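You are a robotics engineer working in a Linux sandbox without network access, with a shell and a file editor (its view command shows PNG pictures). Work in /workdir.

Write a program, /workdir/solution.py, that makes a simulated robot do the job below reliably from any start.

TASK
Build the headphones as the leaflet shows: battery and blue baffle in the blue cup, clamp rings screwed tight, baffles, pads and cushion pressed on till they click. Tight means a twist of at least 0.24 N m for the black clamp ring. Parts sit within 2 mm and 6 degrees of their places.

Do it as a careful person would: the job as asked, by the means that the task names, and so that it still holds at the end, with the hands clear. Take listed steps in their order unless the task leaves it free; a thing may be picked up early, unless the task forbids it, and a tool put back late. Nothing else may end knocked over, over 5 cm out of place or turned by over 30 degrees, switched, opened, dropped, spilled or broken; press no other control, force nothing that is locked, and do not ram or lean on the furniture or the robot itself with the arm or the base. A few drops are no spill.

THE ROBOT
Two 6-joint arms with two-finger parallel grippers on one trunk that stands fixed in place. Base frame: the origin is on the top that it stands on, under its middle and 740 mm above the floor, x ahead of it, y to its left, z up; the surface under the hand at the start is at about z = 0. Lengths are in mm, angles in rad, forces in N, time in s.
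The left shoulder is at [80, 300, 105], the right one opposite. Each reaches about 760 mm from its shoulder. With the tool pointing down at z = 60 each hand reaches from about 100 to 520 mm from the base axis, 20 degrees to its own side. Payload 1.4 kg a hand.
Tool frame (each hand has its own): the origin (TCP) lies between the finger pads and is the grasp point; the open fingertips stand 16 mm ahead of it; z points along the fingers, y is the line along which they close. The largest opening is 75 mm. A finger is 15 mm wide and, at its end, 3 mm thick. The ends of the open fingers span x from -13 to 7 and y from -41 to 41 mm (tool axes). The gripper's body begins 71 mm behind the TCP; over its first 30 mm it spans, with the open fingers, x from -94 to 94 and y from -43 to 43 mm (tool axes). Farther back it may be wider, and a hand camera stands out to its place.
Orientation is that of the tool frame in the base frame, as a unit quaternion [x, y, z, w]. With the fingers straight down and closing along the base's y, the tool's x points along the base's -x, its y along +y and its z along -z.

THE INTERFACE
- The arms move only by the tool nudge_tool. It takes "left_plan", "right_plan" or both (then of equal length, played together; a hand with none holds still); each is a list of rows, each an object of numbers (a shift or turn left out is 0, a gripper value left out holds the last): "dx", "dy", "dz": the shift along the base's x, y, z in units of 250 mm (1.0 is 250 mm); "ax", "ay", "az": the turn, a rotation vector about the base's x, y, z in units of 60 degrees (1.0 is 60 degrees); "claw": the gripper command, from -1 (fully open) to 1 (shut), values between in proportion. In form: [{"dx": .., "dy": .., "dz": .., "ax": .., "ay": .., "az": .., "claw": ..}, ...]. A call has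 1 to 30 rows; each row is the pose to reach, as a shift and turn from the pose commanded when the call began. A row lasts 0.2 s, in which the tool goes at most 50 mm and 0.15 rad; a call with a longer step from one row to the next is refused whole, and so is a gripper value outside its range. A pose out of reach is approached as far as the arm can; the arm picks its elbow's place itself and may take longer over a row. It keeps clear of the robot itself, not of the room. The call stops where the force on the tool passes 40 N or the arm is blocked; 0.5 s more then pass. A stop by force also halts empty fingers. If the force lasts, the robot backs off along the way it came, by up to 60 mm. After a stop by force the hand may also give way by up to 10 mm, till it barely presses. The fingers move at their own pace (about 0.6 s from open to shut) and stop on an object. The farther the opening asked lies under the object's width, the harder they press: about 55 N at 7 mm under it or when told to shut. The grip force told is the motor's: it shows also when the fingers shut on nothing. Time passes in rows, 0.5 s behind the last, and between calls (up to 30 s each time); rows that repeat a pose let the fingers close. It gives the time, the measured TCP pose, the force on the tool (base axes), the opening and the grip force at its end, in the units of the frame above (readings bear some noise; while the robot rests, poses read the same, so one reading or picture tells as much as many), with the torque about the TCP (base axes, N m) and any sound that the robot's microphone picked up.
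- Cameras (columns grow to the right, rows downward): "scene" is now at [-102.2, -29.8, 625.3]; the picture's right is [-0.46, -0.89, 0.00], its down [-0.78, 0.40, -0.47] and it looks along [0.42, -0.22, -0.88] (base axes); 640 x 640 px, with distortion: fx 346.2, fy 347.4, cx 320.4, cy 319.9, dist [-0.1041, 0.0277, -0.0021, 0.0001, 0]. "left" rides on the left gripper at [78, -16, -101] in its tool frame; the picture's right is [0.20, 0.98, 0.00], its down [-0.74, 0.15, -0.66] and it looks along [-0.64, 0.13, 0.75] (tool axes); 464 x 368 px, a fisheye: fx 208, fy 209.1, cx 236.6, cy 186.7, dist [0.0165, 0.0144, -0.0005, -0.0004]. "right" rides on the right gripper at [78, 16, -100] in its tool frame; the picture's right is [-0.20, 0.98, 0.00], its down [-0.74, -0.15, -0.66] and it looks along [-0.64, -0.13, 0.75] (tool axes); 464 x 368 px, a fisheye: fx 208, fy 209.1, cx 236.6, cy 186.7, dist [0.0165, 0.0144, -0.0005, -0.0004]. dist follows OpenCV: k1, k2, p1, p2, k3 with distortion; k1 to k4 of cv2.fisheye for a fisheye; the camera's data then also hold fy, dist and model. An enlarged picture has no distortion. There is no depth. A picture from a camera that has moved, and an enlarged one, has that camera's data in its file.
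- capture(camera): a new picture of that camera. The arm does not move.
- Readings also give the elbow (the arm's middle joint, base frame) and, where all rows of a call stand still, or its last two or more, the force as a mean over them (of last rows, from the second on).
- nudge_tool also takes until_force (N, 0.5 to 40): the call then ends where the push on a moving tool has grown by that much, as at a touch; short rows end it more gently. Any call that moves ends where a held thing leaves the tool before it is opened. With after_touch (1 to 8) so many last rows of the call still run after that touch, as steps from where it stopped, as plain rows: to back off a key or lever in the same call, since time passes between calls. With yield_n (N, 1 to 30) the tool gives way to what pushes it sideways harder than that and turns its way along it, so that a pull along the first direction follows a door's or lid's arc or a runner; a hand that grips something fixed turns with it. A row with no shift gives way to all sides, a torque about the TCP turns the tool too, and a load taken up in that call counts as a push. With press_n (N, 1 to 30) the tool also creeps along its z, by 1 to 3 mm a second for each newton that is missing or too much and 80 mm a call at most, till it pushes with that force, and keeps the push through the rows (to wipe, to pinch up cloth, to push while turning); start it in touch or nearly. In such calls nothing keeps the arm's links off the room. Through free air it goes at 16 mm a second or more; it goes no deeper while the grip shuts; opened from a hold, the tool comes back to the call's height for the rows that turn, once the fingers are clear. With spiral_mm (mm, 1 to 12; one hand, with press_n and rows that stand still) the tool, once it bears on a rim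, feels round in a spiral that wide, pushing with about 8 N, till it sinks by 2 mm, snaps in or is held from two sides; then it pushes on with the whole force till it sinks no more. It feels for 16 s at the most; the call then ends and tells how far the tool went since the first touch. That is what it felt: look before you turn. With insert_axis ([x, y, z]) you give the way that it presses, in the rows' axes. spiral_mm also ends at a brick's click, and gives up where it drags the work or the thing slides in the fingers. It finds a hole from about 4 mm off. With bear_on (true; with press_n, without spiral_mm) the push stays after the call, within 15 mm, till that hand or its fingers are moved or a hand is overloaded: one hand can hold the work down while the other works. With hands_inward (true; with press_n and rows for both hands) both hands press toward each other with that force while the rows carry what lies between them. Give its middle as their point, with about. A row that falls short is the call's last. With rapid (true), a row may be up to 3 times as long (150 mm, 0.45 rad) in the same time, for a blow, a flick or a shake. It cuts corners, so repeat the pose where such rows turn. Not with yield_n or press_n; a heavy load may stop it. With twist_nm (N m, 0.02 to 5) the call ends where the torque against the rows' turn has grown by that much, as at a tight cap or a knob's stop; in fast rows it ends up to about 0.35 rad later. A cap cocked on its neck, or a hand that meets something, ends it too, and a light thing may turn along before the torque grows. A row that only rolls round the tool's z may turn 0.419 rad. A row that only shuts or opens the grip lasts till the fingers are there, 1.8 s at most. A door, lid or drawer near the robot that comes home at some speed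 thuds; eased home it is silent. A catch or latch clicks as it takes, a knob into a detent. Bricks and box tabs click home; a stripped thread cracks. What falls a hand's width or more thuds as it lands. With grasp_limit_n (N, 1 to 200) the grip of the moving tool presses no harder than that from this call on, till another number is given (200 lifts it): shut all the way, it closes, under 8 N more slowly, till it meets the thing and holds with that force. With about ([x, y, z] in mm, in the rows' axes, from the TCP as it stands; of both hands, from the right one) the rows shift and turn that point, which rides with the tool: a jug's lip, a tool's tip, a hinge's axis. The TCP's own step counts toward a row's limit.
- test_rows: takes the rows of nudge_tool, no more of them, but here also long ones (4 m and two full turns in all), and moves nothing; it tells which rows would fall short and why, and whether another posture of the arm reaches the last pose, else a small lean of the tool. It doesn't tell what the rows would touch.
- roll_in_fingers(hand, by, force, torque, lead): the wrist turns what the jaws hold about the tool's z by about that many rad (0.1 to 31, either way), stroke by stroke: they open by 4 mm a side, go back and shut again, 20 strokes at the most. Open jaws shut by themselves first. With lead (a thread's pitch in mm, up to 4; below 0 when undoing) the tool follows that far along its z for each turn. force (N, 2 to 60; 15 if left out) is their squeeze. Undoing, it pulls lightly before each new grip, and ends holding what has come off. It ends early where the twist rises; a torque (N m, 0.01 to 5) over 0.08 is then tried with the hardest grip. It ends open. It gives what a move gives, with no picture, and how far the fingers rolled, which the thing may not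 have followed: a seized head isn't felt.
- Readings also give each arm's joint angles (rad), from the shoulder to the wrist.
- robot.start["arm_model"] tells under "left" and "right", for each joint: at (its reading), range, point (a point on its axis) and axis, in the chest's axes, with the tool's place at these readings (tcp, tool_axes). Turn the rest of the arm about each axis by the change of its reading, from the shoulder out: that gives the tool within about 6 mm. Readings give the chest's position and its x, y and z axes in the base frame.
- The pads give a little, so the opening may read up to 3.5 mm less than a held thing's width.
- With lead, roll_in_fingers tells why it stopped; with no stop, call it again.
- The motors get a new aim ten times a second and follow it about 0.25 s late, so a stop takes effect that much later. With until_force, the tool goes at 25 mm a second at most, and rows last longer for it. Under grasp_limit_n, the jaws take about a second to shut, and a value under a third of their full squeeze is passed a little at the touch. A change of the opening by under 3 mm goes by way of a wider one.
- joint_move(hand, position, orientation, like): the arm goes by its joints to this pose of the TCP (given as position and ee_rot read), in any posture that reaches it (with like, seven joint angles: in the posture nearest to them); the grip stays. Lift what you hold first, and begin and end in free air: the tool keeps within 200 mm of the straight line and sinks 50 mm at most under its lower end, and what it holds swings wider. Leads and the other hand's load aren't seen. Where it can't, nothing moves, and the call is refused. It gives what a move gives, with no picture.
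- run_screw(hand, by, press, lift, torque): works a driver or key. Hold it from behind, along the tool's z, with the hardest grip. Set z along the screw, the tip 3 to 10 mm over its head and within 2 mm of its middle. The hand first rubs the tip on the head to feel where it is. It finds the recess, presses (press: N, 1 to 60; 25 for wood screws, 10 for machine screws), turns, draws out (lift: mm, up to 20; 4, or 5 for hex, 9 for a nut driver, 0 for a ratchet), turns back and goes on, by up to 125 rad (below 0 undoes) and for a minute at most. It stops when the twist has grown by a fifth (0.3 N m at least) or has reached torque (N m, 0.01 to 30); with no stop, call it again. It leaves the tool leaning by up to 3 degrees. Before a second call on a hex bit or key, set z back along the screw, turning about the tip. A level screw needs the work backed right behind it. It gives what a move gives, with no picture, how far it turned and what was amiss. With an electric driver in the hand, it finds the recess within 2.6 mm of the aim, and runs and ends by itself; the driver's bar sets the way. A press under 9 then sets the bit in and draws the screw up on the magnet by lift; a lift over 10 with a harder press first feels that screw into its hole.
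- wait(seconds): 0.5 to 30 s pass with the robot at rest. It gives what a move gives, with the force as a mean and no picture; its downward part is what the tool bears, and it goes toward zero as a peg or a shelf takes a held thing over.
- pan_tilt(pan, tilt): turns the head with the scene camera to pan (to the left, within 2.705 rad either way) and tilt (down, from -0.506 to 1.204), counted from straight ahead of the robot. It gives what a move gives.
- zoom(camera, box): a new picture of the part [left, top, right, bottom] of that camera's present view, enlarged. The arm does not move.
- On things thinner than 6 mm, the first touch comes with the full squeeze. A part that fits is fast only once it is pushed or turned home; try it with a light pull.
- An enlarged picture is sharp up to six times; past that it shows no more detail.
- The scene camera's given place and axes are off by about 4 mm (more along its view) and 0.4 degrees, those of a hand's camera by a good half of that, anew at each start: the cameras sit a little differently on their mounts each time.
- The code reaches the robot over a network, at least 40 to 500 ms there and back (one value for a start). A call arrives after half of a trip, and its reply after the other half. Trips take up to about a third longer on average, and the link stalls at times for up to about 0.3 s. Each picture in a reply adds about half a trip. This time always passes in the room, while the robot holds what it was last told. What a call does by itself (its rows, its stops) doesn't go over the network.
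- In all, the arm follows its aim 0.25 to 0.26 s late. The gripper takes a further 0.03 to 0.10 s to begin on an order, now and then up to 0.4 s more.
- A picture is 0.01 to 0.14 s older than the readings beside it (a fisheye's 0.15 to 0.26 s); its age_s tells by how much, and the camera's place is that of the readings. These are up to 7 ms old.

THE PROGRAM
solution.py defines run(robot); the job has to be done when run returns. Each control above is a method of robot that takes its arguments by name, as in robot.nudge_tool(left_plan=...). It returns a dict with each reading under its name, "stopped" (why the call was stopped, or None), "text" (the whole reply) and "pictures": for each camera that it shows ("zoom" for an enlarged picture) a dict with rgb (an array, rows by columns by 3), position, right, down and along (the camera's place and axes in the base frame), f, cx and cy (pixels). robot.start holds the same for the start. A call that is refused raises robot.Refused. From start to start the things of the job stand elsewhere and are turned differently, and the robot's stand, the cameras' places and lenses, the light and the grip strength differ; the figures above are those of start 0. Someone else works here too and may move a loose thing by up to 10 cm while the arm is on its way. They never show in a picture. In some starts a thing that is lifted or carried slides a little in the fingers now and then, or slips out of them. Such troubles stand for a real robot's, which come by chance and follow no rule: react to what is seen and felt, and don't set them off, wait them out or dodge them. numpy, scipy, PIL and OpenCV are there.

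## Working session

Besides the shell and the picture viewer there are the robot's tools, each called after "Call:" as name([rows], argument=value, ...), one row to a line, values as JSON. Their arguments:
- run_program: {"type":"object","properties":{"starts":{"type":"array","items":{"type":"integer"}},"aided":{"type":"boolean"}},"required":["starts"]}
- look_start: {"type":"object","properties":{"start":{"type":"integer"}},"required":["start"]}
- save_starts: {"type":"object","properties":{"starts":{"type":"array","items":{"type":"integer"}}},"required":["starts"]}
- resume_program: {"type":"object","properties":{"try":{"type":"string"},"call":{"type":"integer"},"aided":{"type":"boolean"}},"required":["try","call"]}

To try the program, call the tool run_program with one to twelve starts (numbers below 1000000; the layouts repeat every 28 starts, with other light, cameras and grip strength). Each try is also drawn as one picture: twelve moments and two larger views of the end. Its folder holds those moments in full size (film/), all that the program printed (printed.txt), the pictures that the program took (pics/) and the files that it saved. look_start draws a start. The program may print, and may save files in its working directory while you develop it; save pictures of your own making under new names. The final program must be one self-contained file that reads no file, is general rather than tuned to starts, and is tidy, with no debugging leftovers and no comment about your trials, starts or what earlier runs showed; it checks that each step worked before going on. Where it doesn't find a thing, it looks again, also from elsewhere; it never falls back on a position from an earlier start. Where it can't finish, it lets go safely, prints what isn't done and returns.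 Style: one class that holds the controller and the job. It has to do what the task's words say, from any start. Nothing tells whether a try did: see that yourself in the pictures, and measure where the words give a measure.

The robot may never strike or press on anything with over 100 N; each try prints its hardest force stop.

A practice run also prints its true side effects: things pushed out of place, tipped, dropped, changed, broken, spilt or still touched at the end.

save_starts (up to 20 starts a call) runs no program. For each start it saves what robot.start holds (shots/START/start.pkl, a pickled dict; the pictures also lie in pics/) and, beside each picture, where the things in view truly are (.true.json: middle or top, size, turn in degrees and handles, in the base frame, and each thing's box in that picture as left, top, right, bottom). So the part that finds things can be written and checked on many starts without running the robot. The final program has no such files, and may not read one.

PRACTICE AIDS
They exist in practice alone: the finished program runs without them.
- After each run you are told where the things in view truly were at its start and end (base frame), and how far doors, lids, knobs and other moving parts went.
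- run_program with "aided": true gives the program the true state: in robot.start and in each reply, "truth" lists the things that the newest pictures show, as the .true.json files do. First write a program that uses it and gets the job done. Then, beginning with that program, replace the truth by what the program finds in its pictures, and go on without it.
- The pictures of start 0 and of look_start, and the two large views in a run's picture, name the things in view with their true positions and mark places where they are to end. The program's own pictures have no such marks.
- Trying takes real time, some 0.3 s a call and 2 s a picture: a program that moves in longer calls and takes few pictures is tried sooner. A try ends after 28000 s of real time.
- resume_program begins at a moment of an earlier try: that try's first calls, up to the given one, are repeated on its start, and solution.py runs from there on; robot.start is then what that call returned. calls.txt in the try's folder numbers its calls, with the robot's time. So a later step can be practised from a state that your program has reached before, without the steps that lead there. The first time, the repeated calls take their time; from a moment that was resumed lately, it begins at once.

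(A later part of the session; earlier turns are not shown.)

```bash
cd /workdir && cat src/10_math.py src/20_shape.py src/25_parts.py
```

```text
"""Builds the headphones of the leaflet with two arms, guided by the head camera and the hand cameras.

Every part is described by a few solids.  Fitting their outlines to a picture gives its pose.  The fixed cups
calibrate the arms, so all motion is planned in true poses.  Lengths are in mm, angles in rad.
"""
from itertools import product
from types import SimpleNamespace as Record

import cv2
import numpy as np
from numpy import pi
from numpy.linalg import inv, norm
from scipy.spatial.transform import Rotation


# ---------------------------------------------------------------- poses

def pose(shift=(0, 0, 0), turn=(0, 0, 0)):
    """4x4 pose from a shift and a rotation vector."""
    T = np.eye(4)
    T[:3, :3] = cv2.Rodrigues(np.array(turn, float))[0]
    T[:3, 3] = shift
    return T


def axes_pose(origin, axes):
    """4x4 pose from an origin and three nearly orthogonal axes."""
    u, _, v = np.linalg.svd(np.array(axes, float).T)
    T = pose(origin)
    T[:3, :3] = u @ v
    return T


def twist(T):
    """Shift and rotation vector of poses, as six numbers each."""
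    sine = (T[..., [2, 0, 1], [1, 2, 0]] - T[..., [1, 2, 0], [2, 0, 1]]) / 2
    cosine = (T[..., 0, 0] + T[..., 1, 1] + T[..., 2, 2] - 1) / 2
    return np.concatenate([T[..., :3, 3], unit(sine) * np.arctan2(norm(sine, axis=-1), cosine)[..., None]], -1)


def change(old, new):
    """Shift and turn, in the base's axes, that take one pose to another."""
    step = twist(new @ inv(old))
    step[..., :3] = new[..., :3, 3] - old[..., :3, 3]
    return step


def moved(T, step):
    """The pose after such a shift and turn."""
    return pose(T[:3, 3] + step[:3], step[3:]) @ pose(-T[:3, 3]) @ T


def yaw(angle):
    return pose(turn=(0, 0, angle))


def tilt(T):
    """Angle of the z axes of poses from upright."""
    return np.arccos(np.clip(T[..., 2, 2], -1, 1))


def carry(T, points):
    """Points moved by a pose (or by each of several poses)."""
    return points @ np.swapaxes(T[..., :3, :3], -1, -2) + (T[:3, 3] if T.ndim == 2 else T[..., None, :3, 3])


def unit(v):
    return v / (norm(v, axis=-1, keepdims=True) + 1e-12)


def dot(a, b):
    return (a * b).sum(-1)


def wrap(angle):
    return (angle + pi) % (2 * pi) - pi


def grid(low, high):
    """Level points, 4 mm apart, between two corners."""
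    return np.mgrid[low[0]:high[0]:4., low[1]:high[1]:4., 0:1].reshape(3, -1).T


def spread(*sigmas):
    """Covariance of independent errors."""
    return np.diag(np.square(np.array(sigmas, float)))


# ---------------------------------------------------------------- shapes

ALL, TOP, OUTER, INNER_TOP, OUTER_TOP = (0, 0, 0), (0, 0, 1), (1, 0, 0), (-1, 0, 1), (1, 0, 1)


def block(x, y, z, tint=(0, 0, 0), edges=ALL, rho=0.):
    """A solid box with its edges rounded by rho.  edges names the faces whose edges show (None: no edge does)."""
    return Record(round=False, at=(0, 0), box=np.array([x, y, z], float), tint=tint, rho=rho, edges=edges)


def hoop(r, z, tint=(0, 0, 0), edges=ALL, rho=0., span=pi, at=(0, 0)):
    """A solid ring (a disc if r is one number), or an arc of +-span of one, round the upright axis through at."""
    r = r if np.ndim(r) else (-r, r)
    return Record(round=True, at=at, box=np.array([r, (-span, span), z], float), tint=tint, rho=rho, edges=edges)


def edge_samples(solid, edges, pitch):
    """Rows of (point, tangent, the two face normals, rounding) along those edges of a solid."""
    middle, half = solid.box.mean(1), np.diff(solid.box)[:, 0] / 2
    scale = np.array([1, solid.box[0, 1] if solid.round else 1, 1])
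    closed = solid.round and half[1] >= pi
    core = np.maximum(half - solid.rho / scale * [1, not closed, 1], 0)
    for along in [1] if closed else range(3):
        a, b = [k for k in range(3) if k != along]
        count = int(np.ceil(2 * core[along] * scale[along] / pitch - .01))
        for sa, sb in (-1, -1), (-1, 1), (1, -1), (1, 1):
            corner = np.zeros(3)
            corner[[a, b]] = sa, sb
            if edges is None or corner @ edges < np.abs(edges).sum():
                continue
            points = np.tile(middle + corner * core, (count, 1))
            points[:, along] += core[along] * ((2 * np.arange(count) + 1) / max(count, 1) - 1)
            for u, v, z in points:
                if solid.round and u <= 0:
                    continue
                c, s = (np.cos(v), np.sin(v)) if solid.round else (1, 0)
                frame = np.array([[c, s, 0], [-s, c, 0], [0, 0, 1]])
                point = [solid.at[0] + u * c, solid.at[1] + u * s, z] if solid.round else [u, v, z]
                yield np.r_[point, frame[along], sa * frame[a], sb * frame[b], solid.rho]


def bounds(solid):
    """x, y, radius and top of an upright cylinder round a solid."""
    if solid.round:
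        return *solid.at, solid.box[0, 1], solid.box[2, 1]
    return *solid.box.mean(1)[:2], norm(np.diff(solid.box)[:2]) / 2, solid.box[2, 1]


def shape(*solids):
    edges = np.array([row for solid in solids for row in edge_samples(solid, solid.edges, 3)]).reshape(-1, 13)
    cylinders = np.array([bounds(solid) for solid in solids])
    return Record(solids=solids, edges=edges, tints=np.array([solid.tint for solid in solids], float),
                  cylinders=cylinders, reach=(norm(cylinders[:, :2], axis=1) + cylinders[:, 2]).max())


def skin(model):
    """Points all over the edges of a shape."""
    rows = np.array([row for solid in model.solids for row in edge_samples(solid, ALL, 5)])
    return np.unique(np.vstack([rows[:, :3] + rows[:, 12:] * face for face in (rows[:, 6:9], rows[:, 9:12])]), axis=0)


def shifted(model, shift, with_edges=True):
    """The solids of a shape made of hoops, set elsewhere."""
    return [Record(**{**vars(solid), 'at': tuple((solid.at + shift[:2]).tolist()),
                      'box': solid.box + [[0], [0], [shift[2]]], 'edges': solid.edges if with_edges else None})
            for solid in model.solids]


def distances(model, points):
    """Signed distance of the points from each solid of a shape (first axis: the solids)."""
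    px, py, z = np.moveaxis(points, -1, 0).astype(np.float32)
    out = []
    for solid in model.solids:
        x, y = px - solid.at[0], py - solid.at[1]
        r = np.sqrt(x * x + y * y)
        (mu, mv, mz), (hu, hv, hz) = solid.box.mean(1).tolist(), (np.diff(solid.box)[:, 0] / 2).tolist()
        gaps = [abs((r if solid.round else x) - mu) - hu, abs(z - mz) - hz]
        if not solid.round:
            gaps.append(abs(y - mv) - hv)
        elif hv < pi:
            gaps.append((abs(np.arctan2(y, x)) - hv) * r)
        gaps = np.array(gaps) + np.float32(solid.rho)
        out.append(np.sqrt((np.maximum(gaps, 0) ** 2).sum(0)) + np.minimum(gaps.max(0), 0) - solid.rho)
    return np.array(out)


# ---------------------------------------------------------------- the kit, the board and the hand

BROWN, GOLD, GREEN, ORANGE = (1, 0, -1), (.5, .5, -1), (-1, 1, 0), (1, .3, -1.3)
WHITE, BLACK, GREY = (.6, .6, .6), (-.6, -.6, -.6), (0, 0, 0)
TINT = {'blue': (-1, 0, 1), 'red': (1, -.5, -.5)}

# The places where parts go, from the middle of the headphone frame on top of the board.
PLACES = {'blue': pose((-70, 66, 0)), 'red': pose((-70, -66, 0)), 'band': pose((115.2, 0, 0))}
BOARD_TOP = 12
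OVER = np.array([0, 0, 25.])                                # the point of a place that a camera is aimed at
ROUND = 24                                                  # the turns of a round part that are tried


def cup_shape(tint):
    return shape(hoop((37, 39.9), (21.6, 22.2), tint, TOP), hoop((37.1, 44), (3, 21.5), BLACK, None),
                 hoop((40, 41.9), (21, 30), BLACK, None), hoop((41.2, 41.9), (21, 31), BLACK, OUTER_TOP),
                 hoop((41.9, 43), (25, 31), WHITE, None), hoop((42, 46.05), (17, 25.6), WHITE, OUTER_TOP),
                 hoop((45, 46.1), (20, 23.6), tint, (1, 0, -1)), hoop(38, (0, 3.1), BLACK, None))


def baffle_shape(tint):
    return shape(hoop((19, 40), (1.3, 3.2), tint, OUTER), hoop((20.45, 23.5), (2, 10.1), tint, TOP),
                 hoop((17.95, 21), (.1, 8), tint, (-1, 0, 0)))


BARE = {'blue': cup_shape(TINT['blue']), 'red': cup_shape(TINT['red']),
        'band': shape(hoop((78.3, 82.1), (0, 27.8), WHITE, TOP, span=1.2, at=(-80.3, 0)))}
FRAME = shape(*[solid for place in PLACES for solid in shifted(BARE[place], PLACES[place][:3, 3])])
POCKET = shape(*[block((x - .9, x + .9), (-20.3, 20.3), (3, 5.5), edges=None) for x in (-14.4, 14.4)],
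               *[block((-15.3, 15.3), (y - .9, y + .9), (3, 5.5), edges=None) for y in (-19.4, 19.4)],
               *[hoop(2, (3, 18), edges=None, at=(x, y)) for x in (-18, 18) for y in (-18, 18)])
GROUND = shape(block((-168, 152), (-400, 400), (-12, 0), edges=None),
               *[hoop(22.5, (-12, 4), edges=None, at=(-50, y)) for y in (-288, 288)])
FIXTURES = shape(*[hoop((46, 62), (0, 22), edges=None, at=(-70, y)) for y in (-66, 66)],
                 *[block((-24, 62), (y - 12, y + 12), (0, 28), edges=None) for y in (-72, 72)],
                 *[hoop(24, (0, 8), edges=None, at=(-130, y)) for y in (-280, 280)],
                 block((127, 134), (-336, -304), (0, 6), edges=None))
ROOM = shape(block((-900, 900), (-900, -600), (-12, 900), edges=None),
             block((-20, 900), (645, 900), (-12, 900), edges=None))
LEAFLET, LEAFLET_AT = shape(block((0, 99), (-212, 220), (0, 300), edges=None)), pose((173, 0, -12), (0, .47, 0))


def kind(model, colour, girth, seat, entry, grips, symmetry=ROUND, seat_yaw=0., clicks=False, leans=(0,), proud=0.):
    """colour: its logarithm against the board's, girth mm from the middle; seat: the height of its place over the
    board; entry: how far above that it meets the rim it has to pass; grips: (pose of the point between the
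    fingertips, whose y they close along; width gripped); symmetry: in how many turns it is the same;
    leans: the angles about its y at which it lies still; proud: how far it has to be screwed down."""
    points = skin(model)
    low, high = points.min(0), points.max(0)
    return Record(model=model, colour=np.array(colour), girth=girth, seat=pose((0, 0, seat), (0, 0, seat_yaw)),
                  entry=entry, grips=grips, symmetry=symmetry, clicks=clicks, leans=leans, skin=points,
                  middle=(low + high) / 2, radius=(high - low)[:2].max() / 2, slim=(high - low)[:2].min() / 2,
                  height=high[2], proud=proud)


def symmetries(kind):
    return np.array([yaw(2 * pi * k / kind.symmetry) for k in range(kind.symmetry)])


def aligned(kind, T, other):
    """Of the poses in which a part is the same as in T, that nearest to another pose."""
    R, step = inv(T) @ other, 2 * pi / kind.symmetry
    angle = np.arctan2(R[1, 0] - R[0, 1], R[0, 0] + R[1, 1])
    return T @ yaw(angle if kind.symmetry == ROUND else round(angle / step) * step)


def middle(part):
    return carry(part.pose, part.kind.middle)


def across(widths, height):
    """Grips through the middle of a part: along its y, then each a quarter turn on."""
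    return [(pose((0, 0, height)) @ yaw(k * pi / 2), width) for k, width in enumerate(widths)]


def along_arc(radius, height, turns, width):
    """Grips at three points of the cushion's arc."""
    return [(pose((-80.3, 0, height)) @ yaw(angle) @ pose((radius, 0, 0)) @ turn, width)
            for angle in (0, -.3, .3) for turn in turns]


ARC = dict(span=.584, at=(-80.3, 0))
KINDS = {
    'battery': kind(shape(block((-18, 18), (-13, 13), (0, 9), rho=1.3),
                          block((-18.02, -12.4), (-13.02, 13.02), (0, 9.02), ORANGE, None, 1.3),
                          block((-17, -12.4), (-12, 12), (8.5, 9.03), ORANGE, OUTER_TOP)),
                    (.58, .57, .56), 6, 3.1, 2.4, across((26, 36, 26, 36), 4), 1, -pi / 2),
    'module': kind(shape(block((-18, 18), (-13.05, 13.05), (0, 2.4), GREEN, rho=1.1),
                         block((-12, 12), (-12, 12), (1.4, 9.2), GOLD, rho=1.1)),
                   (.36, .18, -.57), 7, 3.1, 2.4, across((24, 24), 4.2), 2, -pi / 2),
    'felt': kind(shape(hoop(22, (0, 7.8), GOLD, rho=1.1)), (.58, .5, .19), 12, 12.1, 6, across([44], 2)),
    'blue baffle': kind(baffle_shape(TINT['blue']), (-.5, -.11, .34), 26, 22.2, 9, across([47], 4.8), clicks=True),
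    'red baffle': kind(baffle_shape(TINT['red']), (.4, -.6, -.72), 26, 22.2, 9, across([47], 4.8), clicks=True),
    'driver': kind(shape(hoop((18.05, 19.35), (6, 16.2), BLACK, OUTER, .65), hoop(17.95, (9, 15), GOLD, TOP),
                         hoop((18, 19), (10, 16.2), BLACK, INNER_TOP), hoop(18.5, (6.2, 9), BLACK, None),
                         hoop(15, (0, 6.2), GOLD, None)), (.27, .01, -.85), 10, 23.6, 3, across([40], 11)),
    'grille': kind(shape(hoop(22.1, (0, 5.3))), (.37, .34, .27), 12, 34.9, 5, across([45], 0)),
    'ring': kind(shape(hoop((24, 26.8), (0, 14.2), edges=(1, 0, -1)), hoop((17.5, 26.2), (14, 15.1), edges=TOP)),
                 (-.9, -.9, -.93), 22, 27.1, 13, across([54], 5), proud=3.4),
    'pad': kind(shape(hoop((29.2, 47.15), (5.8, 29.7), BROWN, rho=7.6), hoop((38, 45.7), (7.7, 16), BROWN, None),
                      hoop((43.5, 45.8), (0, 7.7), edges=OUTER)),
                (.12, -.28, -.61), 38, 26, 7, [(pose((0, y, 18.5)), 19) for y in (38.2, -38.2)], clicks=True),
    'cushion': kind(shape(hoop((67.3, 77.8), (0, 30.2), BROWN, rho=2.1, **ARC),
                          hoop((83.9, 86.5), (7.8, 31), BROWN, rho=.9, **ARC),
                          hoop((76.8, 85.5), (28, 31), BROWN, TOP, .9, **ARC)),
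                    (.01, -.38, -.73), 7, 0, 20, along_arc(76.9, 19, (yaw(pi / 2), yaw(-pi / 2)), 20)
                    + along_arc(72.5, 15.5, [pose(turn=(0, -pi / 2, 0)) @ yaw(k * pi / 2) for k in (1, -1)], 31),
                    1, clicks=True, leans=(0, .73, pi / 2)),
}

CUP = Record(colour=np.full(3, -1.2), girth=27, radius=52)
TABLE = np.array([.45, .42, .33])                           # its colour against the board's

STEPS = [('battery', 'blue'), ('module', 'red'), ('felt', 'red'), ('felt', 'blue'), ('blue baffle', 'blue'),
         ('red baffle', 'red'), ('driver', 'red'), ('driver', 'blue'), ('grille', 'blue'), ('grille', 'red'),
         ('ring', 'red'), ('screw', 'red'), ('ring', 'blue'), ('screw', 'blue'), ('pad', 'blue'), ('pad', 'red'),
         ('cushion', 'band')]
RUN_TWIST, PROOF_TWIST = .4, .35                            # N m; both well over the 0.24 that is tight

TIP = np.array([.5, 0, 16])                                 # the middle between the fingertips, in tool axes
PITCHES = 0, -.2, .2, -.4, .4, -.6, .6, -.8, .8              # how the tool may lean about the closing line
HOPELESS = 100
TIP_OUTLINE = np.array([(5.9, 6, -1.3), (5.95, 2.9, 15.7), (5.95, 0, 15.7), (-4.85, 0, 15.7), (-16.5, 0, 2.7)])


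def claw(opening):
    return float(1 - np.clip(opening, 0, 75) / 37.5)


def grip_pose(grip, pitch):
    """Pose of the tool at a grip, leaning by pitch about the closing line, its lowest corner at the grip's height."""
    return grip @ pose((0, 0, 5.5 * abs(np.sin(pitch))), (0, pi - pitch, 0)) @ pose(-TIP)


def backed_off(T, distance):
    """Tool poses moved up, square to the closing line."""
    T = T.copy()
    T[..., :3, 3] += distance * unit([0, 0, 1] - T[..., :3, 1] * T[..., 2:3, 1])
    return T


def finger_section(h):
    """A finger's range in x, and its thickness, h above its tip."""
    return -5 - .88 * h, 6 + .12 * h, np.maximum(3 + .18 * h, .5 * h - 2.5)


def hand_distance(points, opening):
    """About the distance of points, given in tool axes, from the fingers and the gripper's body."""
    x, y, h = points[..., 0], abs(points[..., 1]) - opening / 2, TIP[2] - points[..., 2]
    back, front, thickness = finger_section(h)
    fingers = np.max([(back - x) * .75, x - front, -y, y - thickness, -h], 0)
    return np.minimum(fingers, np.maximum(75 - h, x - 15))


def hand_points(opening):
    """Points on the fingers, the gripper's body, the camera and the wrist, in tool axes."""
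    points = []
    for h in 0, 3, 7, 12, 18, 26, 36, 50:
        back, front, thickness = finger_section(h)
        points += [(x, side * (opening / 2 + y), TIP[2] - h) for x in np.linspace(back, front, 3 + h // 8)
                   for y in (0, thickness) for side in (1, -1)]
    points += [(x, y, z) for x in (-94, -40, 15) for y in (-70, 0, 70) for z in (-60, -100)]
    points += [(x, y, z) for x in (62, 94) for y in (-32, 32) for z in (-82, -120)]
    points += [(-44 + x, y, z) for x, y in ((42, 0), (-42, 0), (0, 42), (0, -42)) for z in (-150, -200, -260)]
    return np.array(points, float)


def tip_outline(opening):
    """Outline rows of both fingertips, in tool axes."""
    rows = []
    for side in 1, -1:
        corners = (TIP_OUTLINE + [0, opening / 2, 0]) * [1, side, 1]
        for a, b, count in zip(corners[:-1], corners[1:], (14, 3, 8, 12)):
            rows += [np.r_[p, unit(a - b) * side, unit(np.array(BLACK))] for p in np.linspace(a, b, count + 2)[1:-1]]
    return np.array(rows)
```

```bash
cd /workdir && cat src/30_vision.py src/40_kin.py
```

```text
# ---------------------------------------------------------------- vision

RAY = np.array([.4, .8, 1.3, 2, 3, 4.5, 6.5, 9, 12, 15, 18, 21, 25, 29, 34, 40, 48, 58, 70])
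RAY = np.r_[-RAY[::-1], 0, RAY]
FIRM = 6                                                    # the colour step, per pixel, of an edge that counts in full


def camera_pose(lens):
    return axes_pose(lens['position'], [lens[axis] for axis in ('right', 'down', 'along')])


def project(view, points):
    """Pixels of world points in a view."""
    x, y, z = np.moveaxis(carry(inv(view.pose), points), -1, 0)
    lens = view.lens
    if lens.get('model') == 'fisheye':
        r = np.hypot(x, y) + 1e-9
        angle = np.arctan2(r, z)
        gain = angle * np.polyval([*lens['dist'][::-1], 1], angle ** 2) / r
        x, y = x * gain, y * gain
    else:
        x, y = x / np.maximum(z, 1), y / np.maximum(z, 1)
    if lens.get('model') == 'radial':
        k1, k2, p1, p2, k3 = lens['dist']
        r2 = np.minimum(x * x + y * y, 2.5)
        gain = np.polyval([k3, k2, k1, 1], r2)
        x, y = x * gain + 2 * p1 * x * y + p2 * (r2 + 2 * x * x), y * gain + p1 * (r2 + 2 * y * y) + 2 * p2 * x * y
    return np.stack([lens['f'] * x + lens['cx'], lens.get('fy', lens['f']) * y + lens['cy']], -1)


def sample(image, pixels):
    flat = pixels.astype(np.float32).reshape(-1, pixels.shape[-2], 2)
    values = cv2.remap(image, flat[..., 0], flat[..., 1], cv2.INTER_LINEAR, borderMode=cv2.BORDER_REPLICATE)
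    return values.reshape(pixels.shape[:-1] + image.shape[2:])


def in_frame(view, pixels, margin=3):
    return ((pixels > margin) & (pixels < np.array(view.rgb.shape[1::-1]) - 1 - margin)).all(-1)


def blocker(model, T):
    return lambda points: distances(model, carry(inv(T), points)).min(0) - .5


def unblocked(view, points):
    """Which world points none of the view's blockers (signed distance functions) hides."""
    toward = unit(view.pose[:3, 3] - points)
    rays = points[:, None] + toward[:, None] * np.r_[1.5:60:2.5, 60:130:5][:, None]
    free = np.ones(len(points), bool)
    for gaps in view.blockers:
        free &= gaps(rays).min(1) > .4
    return free


def outline(view, model, T, most=400):
    """The edges of a shape at pose T that show: rows of (point, tangent, colour step across the edge)."""
    edges = model.edges[np.linspace(0, len(model.edges) - 1, min(len(model.edges), 2 * most)).astype(int)]
    core, tangent, face1, face2, rho = np.split(edges, [3, 6, 9, 12], axis=1)
    sight = unit(core - carry(inv(T), view.pose[:3, 3]))
    side = unit(np.cross(tangent, sight))
    flip = np.where(dot(side, face1 + face2) < 0, -1, 1)[:, None]
    side, tangent = side * flip, tangent * flip
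    keep = (rho[:, 0] == 0) | (np.minimum(dot(side, face1), dot(side, face2)) > -.02)
    point, tangent, side, sight = (core + rho * side)[keep], tangent[keep], side[keep], sight[keep]
    rays = (point[:, None] + side[:, None] * np.array([[-.5], [.06], [.5]]))[:, :, None]
    gaps = distances(model, rays + sight[:, None, None] * RAY[:, None])
    inside = gaps.min(0) < 0
    first, hit = inside.argmax(-1), inside.any(-1)
    tint = model.tints[np.take_along_axis(gaps.argmin(0), first[..., None], -1)[..., 0]] * hit[..., None]
    rows = np.c_[point, tangent, unit(tint[:, 0] - tint[:, 2])][~hit[:, 1] | (RAY[first[:, 1]] > -.7)]
    world = carry(T, rows[:, :3])
    return rows[in_frame(view, project(view, world)) & unblocked(view, world)]


def edge_pixels(view, rows, T):
    """Pixels of outline rows, and the unit normals there that point away from the solid."""
    pixels = project(view, carry(T, rows[:, :3]))
    along = unit(project(view, carry(T, rows[:, :3] + .1 * rows[:, 3:6])) - pixels)
    return pixels, np.c_[along[:, 1], -along[:, 0]]


def contrast(step, expected):
    """How strongly a colour step agrees with the expected one (any step counts where none is expected)."""
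    return np.where(expected.any(-1), dot(step, expected), norm(step, axis=-1) * .58)


def find_edges(view, rows, T, reach):
    """The best edge within reach pixels of each outline point: its pixel, its normal and its strength."""
    pixels, normal = edge_pixels(view, rows, T)
    offsets = np.arange(-reach - 1.5, reach + 1.51, .5)
    colours = sample(view.rgb, pixels[:, None] + offsets[:, None] * normal[:, None])
    strength = contrast(colours[:, :-2] - colours[:, 2:], rows[:, None, 6:9])
    before, here, after = strength[:, :-2], strength[:, 1:-1], strength[:, 2:]
    offsets = offsets[2:-2]
    peaks = np.maximum(here, 0) * ((here >= before) & (here >= after))
    best = np.arange(len(rows)), (np.sqrt(peaks) * np.exp(-(offsets / reach) ** 2 / 2)).argmax(1)
    bend = np.minimum(before[best] - 2 * here[best] + after[best], -1e-6)
    offset = offsets[best[1]] + .5 * np.clip(.5 * (before[best] - after[best]) / bend, -1, 1)
    return pixels + offset[:, None] * normal, normal, peaks[best]


def fit(view, model, start, prior, reaches=(8, 5, 3, 2, 1.5), mean=None, most=400):
    """Refines the pose of a shape on the edges of a view.  prior is the covariance of its twist about mean."""
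    mean = start if mean is None else mean
    x, weight = twist(inv(mean) @ start), inv(prior)
    nudges = np.diag([.01] * 3 + [1e-4] * 3)
    for turn, reach in enumerate(reaches):
        T = mean @ pose(x[:3], x[3:])
        if turn % 2 == 0:
            rows = model(view, T) if callable(model) else outline(view, model, T, most)
        if len(rows) < 12:
            return Record(pose=start, score=0., count=0, info=np.zeros((6, 6)))
        found, normal, strength = find_edges(view, rows, T, reach)
        ok = strength > 1.5
        trials = np.array([carry(mean @ pose(y[:3], y[3:]), rows[ok, :3]) for y in [x, *(x + nudges)]])
        misses = dot(project(view, trials) - found[ok], normal[ok])
        miss, slope = misses[0], (misses[1:] - misses[0]).T / np.diag(nudges)
        for width in reach, reach / 2, reach / 4, reach / 4:
            trust = 1 / (1 + (miss / max(width, .4)) ** 2) / max(width, 1) ** 2
            info = slope.T @ (slope * trust[:, None])
            step = -np.linalg.solve(info + weight, slope.T @ (trust * miss) + weight @ x)
            x, miss = x + step, miss + slope @ step
    count = np.minimum(strength[ok] / FIRM, 1) @ (abs(miss) < .8)
    return Record(pose=mean @ pose(x[:3], x[3:]), score=count / len(rows), count=count, info=info)


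def slide(view, model, T, reach):
    """The pose, shifted across the line of sight by up to reach mm, at which the outline meets most edges, and how
    well it does there."""
    rows = model(view, T) if callable(model) else outline(view, model, T, 110)
    if len(rows) < 12:
        return T, 0.
    middle = carry(T, rows[:, :3].mean(0))
    sight = unit(middle - view.pose[:3, 3])
    across = view.pose[:3, :2].T - np.outer(view.pose[:3, :2].T @ sight, sight)
    slope = (project(view, middle + across) - project(view, middle)).T
    reach = reach * norm(slope, axis=0).mean()
    stride = max(1, round(reach / 20))
    if stride not in view.softened:
        view.softened[stride] = cv2.GaussianBlur(view.rgb, (0, 0), stride)
    pixels, normal = edge_pixels(view, rows, T)
    steps = np.arange(-reach, reach + .1, stride)
    shifts = np.stack(np.meshgrid(steps, steps), -1).reshape(-1, 1, 2)
    inner, outer = (sample(view.softened[stride], pixels + shifts + side * normal) for side in (-stride, stride))
    merit = np.clip(contrast(inner - outer, rows[:, 6:9]) / 8, -1, 1).mean(1)
    return pose(np.linalg.solve(slope, shifts[merit.argmax(), 0]) @ across) @ T, merit.max()


def locate(view, kind, guesses, reach, sigmas):
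    """Fits a part to a view, from the likeliest of some guesses at its pose, each good to reach mm and to sigmas."""
    prior = spread(*sigmas[:5], sigmas[5] if kind.symmetry < ROUND else 1e-4)
    guesses = [T for T in guesses if kind.symmetry < ROUND or unit(view.pose[:3, 3] - T[:3, 3]) @ T[:3, 2] > .3] or guesses
    starts = sorted((slide(view, kind.model, T, reach) for T in guesses), key=lambda start: -start[1])
    fits = [(fit(view, kind.model, T, prior, reaches, most=150), T)
            for T, _ in starts[:4 + len(starts) // 15] for reaches in ((10, 7, 5, 3, 2, 1.5), (4, 3, 2, 1.5))]
    best, T = max(fits, key=lambda entry: entry[0].score)
    return fit(view, kind.model, best.pose, prior, (3, 2, 1.5), mean=T)


def on_board(board, points):
    return (abs(carry(inv(board), points)[..., :2] - GROUND.solids[0].box[:2].mean(1))
            < np.diff(GROUND.solids[0].box[:2])[:, 0] / 2).all(-1)


def likely_spots(view, kind, points, board=None):
    """Points, the best first, whose colour against that round them is a part's; with how much it is, up to 1."""
    angles = np.arange(12) * pi / 6
    inner, outer = (points[:, None] + radius * np.c_[np.cos(angles), np.sin(angles), 0 * angles]
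                    for radius in (kind.girth, kind.radius * 1.1 + 6))
    expected = kind.colour if board is None else kind.colour - TABLE * ~on_board(board, outer)[..., None]
    step = np.log(sample(view.rgb, project(view, inner)) + 12) - np.log(sample(view.rgb, project(view, outer)) + 12)
    miss, whole = (norm(v - .8 * v.mean(-1, keepdims=True), axis=-1) for v in (step - expected, expected))
    likeness = np.sort(1 - miss / (whole + .03), axis=1)[:, 3:].mean(1)
    while len(points) and likeness.max() > .45:
        near = norm(points - points[likeness.argmax()], axis=1) < kind.radius * 1.5
        yield points[near & (likeness > .8 * likeness.max())].mean(0), likeness.max()
        likeness[near] = 0


# ---------------------------------------------------------------- kinematics

JOINTS = [0, 1, 3, 4, 5, 6]                                 # the real ones among the seven angles read
SLACK = np.array([5, 12, 12, 6, 6, 6]) * 1e-3               # how far friction keeps each joint behind its command
STIFFNESS = np.array([90, 90, 90, 10, 10, 10]) * 1e3        # of the joints, in N mm a rad
LEVER = np.array([1, 1, 1, 150, 150, 150])                  # weighs turns against shifts


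def make_chain(model, chest):
    points, axes = np.array(model['point'])[JOINTS] + chest, unit(np.array(model['axis'], float)[JOINTS])
    screws = np.zeros((6, 4, 4))
    screws[:, :3, :3] = np.cross(np.eye(3), axes[:, None])
    screws[:, :3, 3] = np.cross(points, axes)
    return Record(points=points, axes=axes, screws=screws, at=np.array(model['at'])[JOINTS], base=points[0, :2],
                  limits=np.array(model['range'])[JOINTS], tool=axes_pose(model['tcp'] + chest, model['tool_axes']))


def link_poses(chain, q):
    angles = (np.asarray(q) - chain.at)[..., None, None]
    links = np.eye(4) + np.sin(angles) * chain.screws + (1 - np.cos(angles)) * (chain.screws @ chain.screws)
    for joint in range(1, 6):
        links[..., joint, :, :] = links[..., joint - 1, :, :] @ links[..., joint, :, :]
    return links, dot(links[..., :3, :3], chain.points[:, None]) + links[..., :3, 3]


def forward(chain, q, jacobian=False):
    """Tool poses at joint angles (one set or many)."""
    links, points = link_poses(chain, q)
    T = links[..., 5, :, :] @ chain.tool
    if not jacobian:
        return T
    axes = dot(links[..., :3, :3], chain.axes[:, None])
    return T, np.swapaxes(np.concatenate([np.cross(axes, T[..., None, :3, 3] - points), axes], -1), -1, -2)


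def skeleton(chain, q):
    """Points along the middle of an arm's links."""
    points = link_poses(chain, q)[1]
    return np.concatenate([points[..., :-1, :] + share * np.diff(points, axis=-2) for share in np.arange(1, 7) / 6], -2)


def inverse(chain, T, q=None):
    """Joint angles for tool poses, and how far they stay inside their limits (below 0: out of reach)."""
    rounds = 14 if q is None else 7
    if q is None:
        x, y = np.moveaxis(T[..., :2, 3] - 130 * T[..., :2, 2] - chain.base, -1, 0)
        q = np.zeros(x.shape + (6,)) + [0, .6, 1.2, 1, pi / 2, 0]
        q[..., 0] = np.arctan2(y, x) * np.sign(chain.axes[0, 2])
    for _ in range(rounds):
        here, slope = forward(chain, q, True)
        miss, slope = change(here, T) * LEVER, slope * LEVER[:, None]
        back = np.swapaxes(slope, -1, -2)
        step = np.linalg.solve(back @ slope + 10 * np.eye(6), back @ miss[..., None])[..., 0]
        q = q + step / np.maximum(1, abs(step).max(-1, keepdims=True) / .6)
    room = np.minimum(q - chain.limits[:, 0], chain.limits[:, 1] - q).min(-1)
    return q, np.where(norm(miss, axis=-1) < .5, room, -1)
```

```bash
cd /workdir && cat src/50_arm.py src/60_plan.py
```

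```text
# ---------------------------------------------------------------- the controller and the job

Setback = RuntimeError                                      # a step didn't work; it is tried anew from a fresh look

# An arm's error is: joint offsets (6), a shift of its base (3), and a local rest at the tool (6).
ARM_SIGMAS = [.015] * 3 + [.05] * 3 + [5, 5, 3] + [.7] * 3 + [.003] * 3


class HeadphoneBuilder:
    def __init__(self, robot):
        self.robot = robot
        self.readings = robot.start
        self.error = np.zeros(33)           # of both arms, then the frame's shift and turn between its blocks
        self.doubt = np.zeros((33, 33))     # the covariance of these
        self.arms = [self.make_arm('left', 1, slice(0, 15)), self.make_arm('right', -1, slice(15, 30))]
        self.read(robot.start)
        self.board = None                   # where the frame's middle was first seen
        self.loose = []                     # the parts found that aren't built in yet
        self.models = dict(BARE)            # the shape of each place with what it holds
        self.steps = list(STEPS)            # what is left to do
        self.clicked = False
        self.shunned = []                   # (arm, tool pose) that didn't work in this step

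    def make_arm(self, name, side, span):
        start = self.robot.start
        chain = make_chain(start['arm_model'][name], np.array(start['chest position']))
        lens = start['pictures'][name]
        tie = np.eye(15)                    # the base shift makes up for most of what the offsets do to the tool
        tie[6:9, :6] = -forward(chain, chain.at, True)[1][:3]
        self.doubt[span, span] = tie @ spread(*ARM_SIGMAS) @ tie.T
        return Record(name=name, side=side, span=span, chain=chain, lens=lens, aim=None, adrift=True, q=None,
                      mount=inv(self.read_pose(name)) @ camera_pose(lens), lead=np.zeros(6), opening=75.,
                      part=None, held=None, width=None, calibrated=False)

    # ------------------------------------------------------------ readings

    def read_pose(self, name):
        turn = Rotation.from_quat(self.readings[name + '_ee_rot']).as_rotvec()
        return pose(self.readings[name + '_position'], turn)

    def read(self, reply):
        """Takes in a reply.  The tool's position is told more finely than the joints, so it refines them."""
        self.readings = reply
        for arm in self.arms:
            q = np.array(reply[arm.name + '_joint angles'])[JOINTS]
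            here, slope = forward(arm.chain, q, True)
            arm.q = q + np.linalg.pinv(slope[:3]) @ (reply[arm.name + '_position'] - here[:3, 3])
            arm.opening = reply[arm.name + '_grip_width']

    def call(self, control, **arguments):
        try:
            reply = getattr(self.robot, control)(**arguments)
        except self.robot.Refused as refusal:
            raise Setback(f'{control} was refused: {refusal}')
        if 'left_position' in reply:
            self.read(reply)
        heard = str(reply.get('heard'))
        if 'snap' in heard or 'pop' in heard:
            self.clicked = heard.rfind('snap') > heard.rfind('pop')
        return reply

    def tool(self, arm, q=None, error=None):
        """True pose of the tool at joint readings."""
        q, error = arm.q if q is None else q, (self.error if error is None else error)[arm.span]
        return pose(error[6:9]) @ forward(arm.chain, q + error[:6]) @ pose(error[9:12], error[12:])

    def joints(self, arm, T, near=None):
        """Joint readings at which the tool truly has the poses T, and the room left to the joints' limits."""
        error = self.error[arm.span]
        T = pose(-error[6:9]) @ T @ inv(pose(error[9:12], error[12:]))
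        q, room = inverse(arm.chain, T, None if near is None else near + error[:6])
        q = q - error[:6]
        return q, np.minimum(room, np.minimum(q - arm.chain.limits[:, 0], arm.chain.limits[:, 1] - q).min(-1))

    def place_pose(self, place, error=None):
        x, y, angle = (self.error if error is None else error)[30:]
        return self.board @ pose((x, y, 0), (0, 0, angle)) @ PLACES[place]

    # ------------------------------------------------------------ motion

    def rows(self, arm, poses):
        steps = change(arm.aim, poses) / ([250] * 3 + [pi / 3] * 3)
        return [dict(zip(('dx', 'dy', 'dz', 'ax', 'ay', 'az'), step.tolist())) for step in steps]

    def anchor(self, arm):
        """Makes the commanded pose known again, where the arm is; only in free air."""
        T = forward(arm.chain, arm.q)
        self.call('joint_move', hand=arm.name, position=T[:3, 3].tolist(),
                  orientation=Rotation.from_matrix(T[:3, :3]).as_quat().tolist())
        arm.aim, arm.adrift = T, False

    def command(self, arm, commands, opening=None, **options):
        """Plays joint commands, one to a row.  Tells whether a twist ended them; any other stop is a setback."""
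        poses = []
        for T in forward(arm.chain, np.clip(commands, *(arm.chain.limits + [.004, -.004]).T)):
            last = poses[-1] if poses else arm.aim
            step = change(last, T)
            count = int(max(norm(step[:3]) / 48, norm(step[3:]) / .145)) + 1
            poses += [moved(last, step * (k + 1) / count) for k in range(count)]
        while poses:
            turned = norm(change(arm.aim, np.array(poses[:30]))[:, 3:], axis=1)
            count = int(np.cumprod(turned < 2.9).sum())
            rows = self.rows(arm, np.array(poses[:count]))
            if opening is not None:
                rows[0]['claw'] = claw(opening)
            reply = self.call('nudge_tool', **{arm.name + '_plan': rows}, **options)
            arm.aim, poses = poses[count - 1], poses[count:]
            if reply['stopped'] or any('out of reach' in key for key in reply):
                arm.aim = forward(arm.chain, arm.q)
                if 'torque grew' in str(reply['stopped']):
                    return True
                arm.adrift = True
                raise Setback(f'the {arm.name} arm stopped short: {reply["stopped"] or "out of reach"}')
        return False

    def follow(self, arm, path, opening=None, push=0., **options):
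        """Takes the joints along a path, each led by as much as friction holds it back and as much as it yields
        while the tool presses down with push N."""
        commands, last = [], arm.q
        for q, yielding in zip(path, forward(arm.chain, path, True)[1][:, 2] / STIFFNESS):
            arm.lead = np.clip(arm.lead + (q - last) / .0008, -1, 1)
            commands.append(q + arm.lead * SLACK * .7 - push * yielding)
            last = q
        return self.command(arm, np.array(commands), opening, **options)

    def trace(self, arm, poses):
        """Joint path from here through tool poses."""
        path = [arm.q]
        for T in poses:
            path.append(self.joints(arm, T, path[-1])[0])
        return np.array(path[1:])

    def glide(self, arm, T, speed, opening=None):
        """Moves straight, at speed mm a row and slower at the end."""
        start = self.tool(arm)
        step = change(start, T)
        count = int(norm(step * LEVER) / speed * 1.5) + 1
        shares = np.sin(np.arange(1, count + 1) / count * pi / 2)
        self.follow(arm, self.trace(arm, [moved(start, step * share) for share in shares]), opening)

    def settle(self, arm, T, tolerance=1.):
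        """Creeps on to a tool pose if the fingertips aren't within tolerance of their place."""
        for _ in range(2):
            if norm((carry(self.tool(arm), TIP) - carry(T, TIP)) * [1, 1, .6]) > tolerance:
                self.follow(arm, self.trace(arm, [T, T]))

    def relax(self, arm):
        """Stops pressing."""
        arm.lead = np.zeros(6)
        self.command(arm, np.array([arm.q] * 2))

    def wiggle(self, arm, T, top, bottom, radius):
        """Sinks from top to bottom mm over a tool pose while the soft wrist circles ever wider."""
        path = self.trace(arm, [pose((0, 0, z)) @ T for z in np.linspace(top, bottom, 30)])
        levers = norm(forward(arm.chain, path[0], True)[1][:2, 3:5], axis=0)
        angles, radii = np.arange(29) * 2 * pi / 5, np.linspace(.5, radius, 29)[:, None]
        arm.lead = np.clip((path[-1] - path[0]) / .002, -1, 1) * [1, 1, 1, 0, 0, 1]
        path[:-1, 3:5] += np.c_[np.cos(angles), np.sin(angles)] * (radii / levers + SLACK[3:5] * .75)
        self.command(arm, path + arm.lead * SLACK * .7)

    def jaws(self, arm, opening, force=200):
        """Moves the fingers alone."""
        self.call('nudge_tool', **{arm.name + '_plan': [{'claw': claw(opening)}]}, grasp_limit_n=force)


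    # ------------------------------------------------------------ planning

    def obstacles(self, but=None):
        """Shapes and poses of everything that stands on the board or the table."""
        things = [(FIXTURES, self.board)] + [(self.models[place], self.place_pose(place)) for place in PLACES]
        things += [(POCKET, self.place_pose(place)) for place in TINT]
        return things + [(part.kind.model, part.pose) for part in self.loose if part is not but]

    def clearance(self, points, but=None):
        """Least distances of sets of points from the table and the board, and from the things on them."""
        ground = np.minimum(points[..., 2], distances(GROUND, carry(inv(self.board), points))[0]).min(-1)
        gaps = np.full(points.shape[:-1], 20.)
        low = points[..., 2] < 100
        for model, T in self.obstacles(but):
            local = carry(inv(T), points[low])
            near = norm(local[:, :2], axis=1) < model.reach + 20
            gap = np.full(len(local), 20.)
            gap[near] = distances(model, local[near]).min(0)
            gaps[low] = np.minimum(gaps[low], gap)
        return ground, gaps.min(-1)

    def lack(self, points, but=None, margin=12):
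        """How much higher points would have to be to pass over everything."""
        posts = [np.c_[carry(T, model.cylinders[:, [0, 1, 3]]), model.cylinders[:, 2]]
                 + [0, 0, model.reach * np.sin(tilt(T)), 0] for model, T in self.obstacles(but)]
        posts, points = np.vstack(posts), points[points[..., 2] < 110]
        over = norm(points[:, None, :2] - posts[:, :2], axis=-1) < posts[:, 3] + margin
        return np.max(np.maximum((over * posts[:, 2]).max(1), BOARD_TOP + 4) + margin - points[:, 2], initial=-99)

    def leeway(self, arm, q):
        """Least distance of an arm at joint angles from the leaflet and the sides of the room."""
        hand, links = carry(self.tool(arm, q), hand_points(75)), skeleton(arm.chain, q)
        return np.min([distances(model, carry(inv(T), points)).min(0).min(-1) - girth
                       for model, T in ((ROOM, self.board), (LEAFLET, self.board @ LEAFLET_AT))
                       for points, girth in ((hand, 0), (links, 45))], 0)

    def strain(self, arm, poses, rise, opening, but=None, snug=False):
        """How awkward tool poses are to take, coming from rise mm higher.  From HOPELESS on, they won't do."""
        q, room = self.joints(arm, poses)
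        room = np.minimum(room, self.joints(arm, pose((0, 0, rise)) @ poses, q)[1])
        cost = np.full(len(poses), np.inf)
        ok = room > .04
        if ok.any():
            poses, q, room = poses[ok], q[ok], room[ok]
            points = carry(poses, hand_points(opening))
            ground, gap = self.clearance(points, but)
            near = norm(points[..., :2] - arm.chain.base, axis=-1).min(-1)
            out = norm(poses[:, :2, 3] - arm.chain.base, axis=-1)
            hits = np.max([.5 - ground, (.2 if snug else 1.2) - gap, 45 - near, 12 - self.leeway(arm, q)], 0)
            terms = [(6 - gap) / (4 if snug else 2), (130 - near) / 30, (.25 - room) / .15, (out - 380) / 80,
                     tilt(poses @ pose(turn=(pi, 0, 0))) / .4, abs(q[:, 5]) / 2.5]
            terms += [3 - norm(change(T, poses) * LEVER, axis=1) / 25 for other, T in self.shunned if other is arm]
            cost[ok] = np.square(np.maximum(terms, 0)).sum(0) + (hits > 0) * (HOPELESS + 10 * hits)
        return cost

    def options(self, kind, start, goal, but):
        """Ways to pick a part up at start and set it down at goal, best first."""
        turns, found = symmetries(kind), []
        for arm in self.arms:
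            for grip, width in kind.grips:
                if max(tilt(start @ grip), tilt(goal @ grip)) > 1.1:
                    continue
                holds = np.array([turn @ grip_pose(grip, pitch) for pitch in PITCHES for turn in turns])
                picks = self.strain(arm, start @ holds, 35, width + 10, but).reshape(len(PITCHES), -1)
                if picks.min() < HOPELESS:
                    places = self.strain(arm, goal @ holds, kind.entry + 20, width + 3, but, True)
                    costs = (picks + places.reshape(len(PITCHES), -1).min(1, keepdims=True)).ravel()
                    found += [Record(arm=arm, hold=hold, width=width, pick=pick, cost=cost, pose=start @ hold, rise=40)
                              for hold, pick, cost in zip(holds, picks.ravel(), costs) if cost < HOPELESS]
        return sorted(found, key=lambda option: option.cost)

    def rest(self, kind, T):
        """A pose raised or lowered until the part lies on the board or the table."""
        points = carry(T, kind.skin)
        over = distances(GROUND, carry(inv(self.board), points) * [1, 1, 0] - [0, 0, 6]) < 0
        ground = (over * (BOARD_TOP + GROUND.cylinders[:, 3:])).max(0)
        return pose((0, 0, (ground - points[:, 2]).max())) @ T

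    def free_spots(self, part):
        """Points of the board with room for a part and the fingers round it, the nearest to the part first."""
        spots = carry(self.board, np.array([(x, y, 0) for x in range(-120, 120, 20) for y in range(-340, 341, 20)]))
        room = np.min([(norm(spots[:, None, :2] - carry(T, model.cylinders[:, [0, 1, 3]])[:, :2], axis=-1)
                        - model.cylinders[:, 2]).min(1) for model, T in self.obstacles(part)], 0)
        spots = spots[room > min(part.kind.radius + 22, np.sort(room)[-12])]
        return spots[norm(spots - part.pose[:3, 3], axis=1).argsort()]

    def stopover(self, part, goal):
        """A pose on the board to which one grip can bring a part and from which another can take it to its goal.
        A part on its side is first brought to its next lean."""
        kind, found = part.kind, []
        lean = kind.leans[int(tilt(part.pose) > 1.15 and len(kind.leans) > 1)]
        spots = self.free_spots(part)
        spots = spots[np.linspace(0, len(spots) - 1, 14).astype(int)]
        for spot in spots:
            for angle in np.arange(8) * pi / 4 if kind.symmetry < ROUND else [0]:
                T = self.rest(kind, pose(spot) @ yaw(angle) @ pose(turn=(0, lean, 0)) @ pose(-kind.middle))
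                first = self.options(kind, part.pose, pose((0, 0, 1.5)) @ T, part)
                second = first and self.options(kind, T, goal, part)
                if second:
                    found.append((first[0].cost + second[0].cost + norm(spot - part.pose[:3, 3]) / 300, T))
        if not found:
            raise Setback(f'no way to bring the {part.name} to its place')
        return min(found, key=lambda entry: entry[0])[1]

    def route(self, arm, goal, pull):
        """Joint path up, across over everything and down to the joint angles goal.  Its middle is drawn toward the
        arm's base by pull mm."""
        ends = np.array([arm.q, goal])
        body = hand_points(max(arm.opening, 40))
        if arm.part:
            body = np.vstack([body, carry(arm.held, arm.part.kind.skin[::len(arm.part.kind.skin) // 80])])
        tips = self.tool(arm, ends)
        tops, raised_tips = ends, tips.copy()
        for _ in range(2):
            between = self.tool(arm, np.linspace(*tops, 20))
            length = norm(change(between[:-1], between[1:]) * LEVER * [1, 1, 1, 2, 2, 2], axis=1).sum()
            shares = np.linspace(0, 1, int((length + abs(pull)) / 28) + 2)
            shares = (shares + (1 - np.cos(shares * pi)) / 2)[:, None] / 2
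            across = tops[0] + shares * (tops[1] - tops[0])
            level = self.tool(arm, across)
            level[:, :2, 3] -= pull * np.sin(shares * pi) * unit(level[:, :2, 3] - arm.chain.base)
            level[:, 2, 3] = tips[:, 2, 3].min()
            height = level[0, 2, 3] + self.lack(carry(level, body), arm.part)
            raised_tips[:, 2, 3] = np.maximum(tips[:, 2, 3], height)
            level[:, 2, 3] = raised_tips[0, 2, 3] + shares[:, 0] * np.diff(raised_tips[:, 2, 3])
            across = np.clip(self.joints(arm, level, across)[0], *(arm.chain.limits + [.02, -.02]).T)
            tops = across[[0, -1]]
        up, down = (np.linspace(a, b, 2 + int(rise / 20))[1:] for a, b, rise in
                    zip((arm.q, tops[1]), (tops[0], goal), (raised_tips - tips)[:, 2, 3]))
        return np.vstack([up, across[1:], down])

    def plan(self, arm, T, then=None):
        """A joint path to a tool pose (from which the pose then is in reach), or None if there is no clear one."""
        goal, room = self.joints(arm, T)
        last = [goal] if then is None else [goal, self.joints(arm, then, goal)[0]]
        for pull in (0, 80, -80, 160) if room > 0 else ():
            path = self.route(arm, goal, pull)
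            leeway = self.leeway(arm, path)
            if leeway.min() < min(25, leeway[0] - 3, leeway[-1] - 3):
                continue
            probes = np.vstack([path[:-1:len(path) // 12 + 1], last])
            text = self.call('test_rows', **{arm.name + '_plan': self.rows(arm, forward(arm.chain, probes))})['text']
            if 'fall short' not in text:
                return path
            if 'no clear posture' in text:
                break
        self.shunned.append((arm, T if then is None else then))
        return None

    def travel(self, choices, opening=None):
        """Goes over the first of some choices (of an arm and a pose for it) to which there is a way, as far above it
        as that choice's rise, and returns it."""
        failed = []
        for choice in choices:
            arm = choice.arm
            if any(arm is other.arm and norm(change(other.pose, choice.pose) * LEVER) < 48 for other in failed):
                continue
            self.make_way(arm)
            path = self.plan(arm, backed_off(choice.pose, choice.rise), choice.pose)
            if path is not None:
                self.follow(arm, path, opening)
                return choice
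            failed.append(choice)
            if len(failed) > 20:
                break
        raise Setback('no way for the arm to get there')

    def ranked(self, arm, poses, costs, rise=0):
        return [Record(arm=arm, pose=poses[k], cost=costs[k], rise=rise) for k in costs.argsort() if costs[k] < np.inf]

    def park(self, arm):
        """Draws an arm back to its side, as far as the room allows."""
        out = np.clip(arm.side * self.board[1, 3] + 170, 0, 230)
        at = arm.chain.base + [np.sqrt(230 ** 2 - out ** 2), arm.side * out]
        T = pose((*at, 110), (0, 0, arm.side * np.arcsin(out / 230))) @ grip_pose(np.eye(4), 0)
        if norm(change(self.tool(arm), T)[:3]) > 30:
            path = self.plan(arm, T)
            if path is None:
                raise Setback(f'no way back for the {arm.name} arm')
            self.follow(arm, path, None if arm.part else 75)

    def make_way(self, arm):
        for other in self.arms:
            if other is not arm:
                self.park(other)

    def hover(self, arms, point, distances=(65,), roll=0.):
        """Brings one of some arms to where its camera sees a point well, its wrist rolled by about roll."""
        poses = np.array([pose(point) @ yaw(k * pi / 8) @ grip_pose(np.eye(4), pitch) @ pose((0, 0, -distance))
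                          for distance in distances for pitch in (0, .2, -.25, -.5, -.75) for k in range(16)])
        choices = []
        for arm in arms:
            costs = self.strain(arm, pose((0, 0, -20)) @ poses, 20, 75) + norm(poses[:, :3, 3] - point, axis=1) / 40
            costs += np.square((self.joints(arm, poses)[0][:, 5] - roll) / (.4 if roll else 2))
            choices += self.ranked(arm, poses, np.where(costs < HOPELESS, costs, np.inf))
        return self.travel(sorted(choices, key=lambda choice: choice.cost), 75).arm
```

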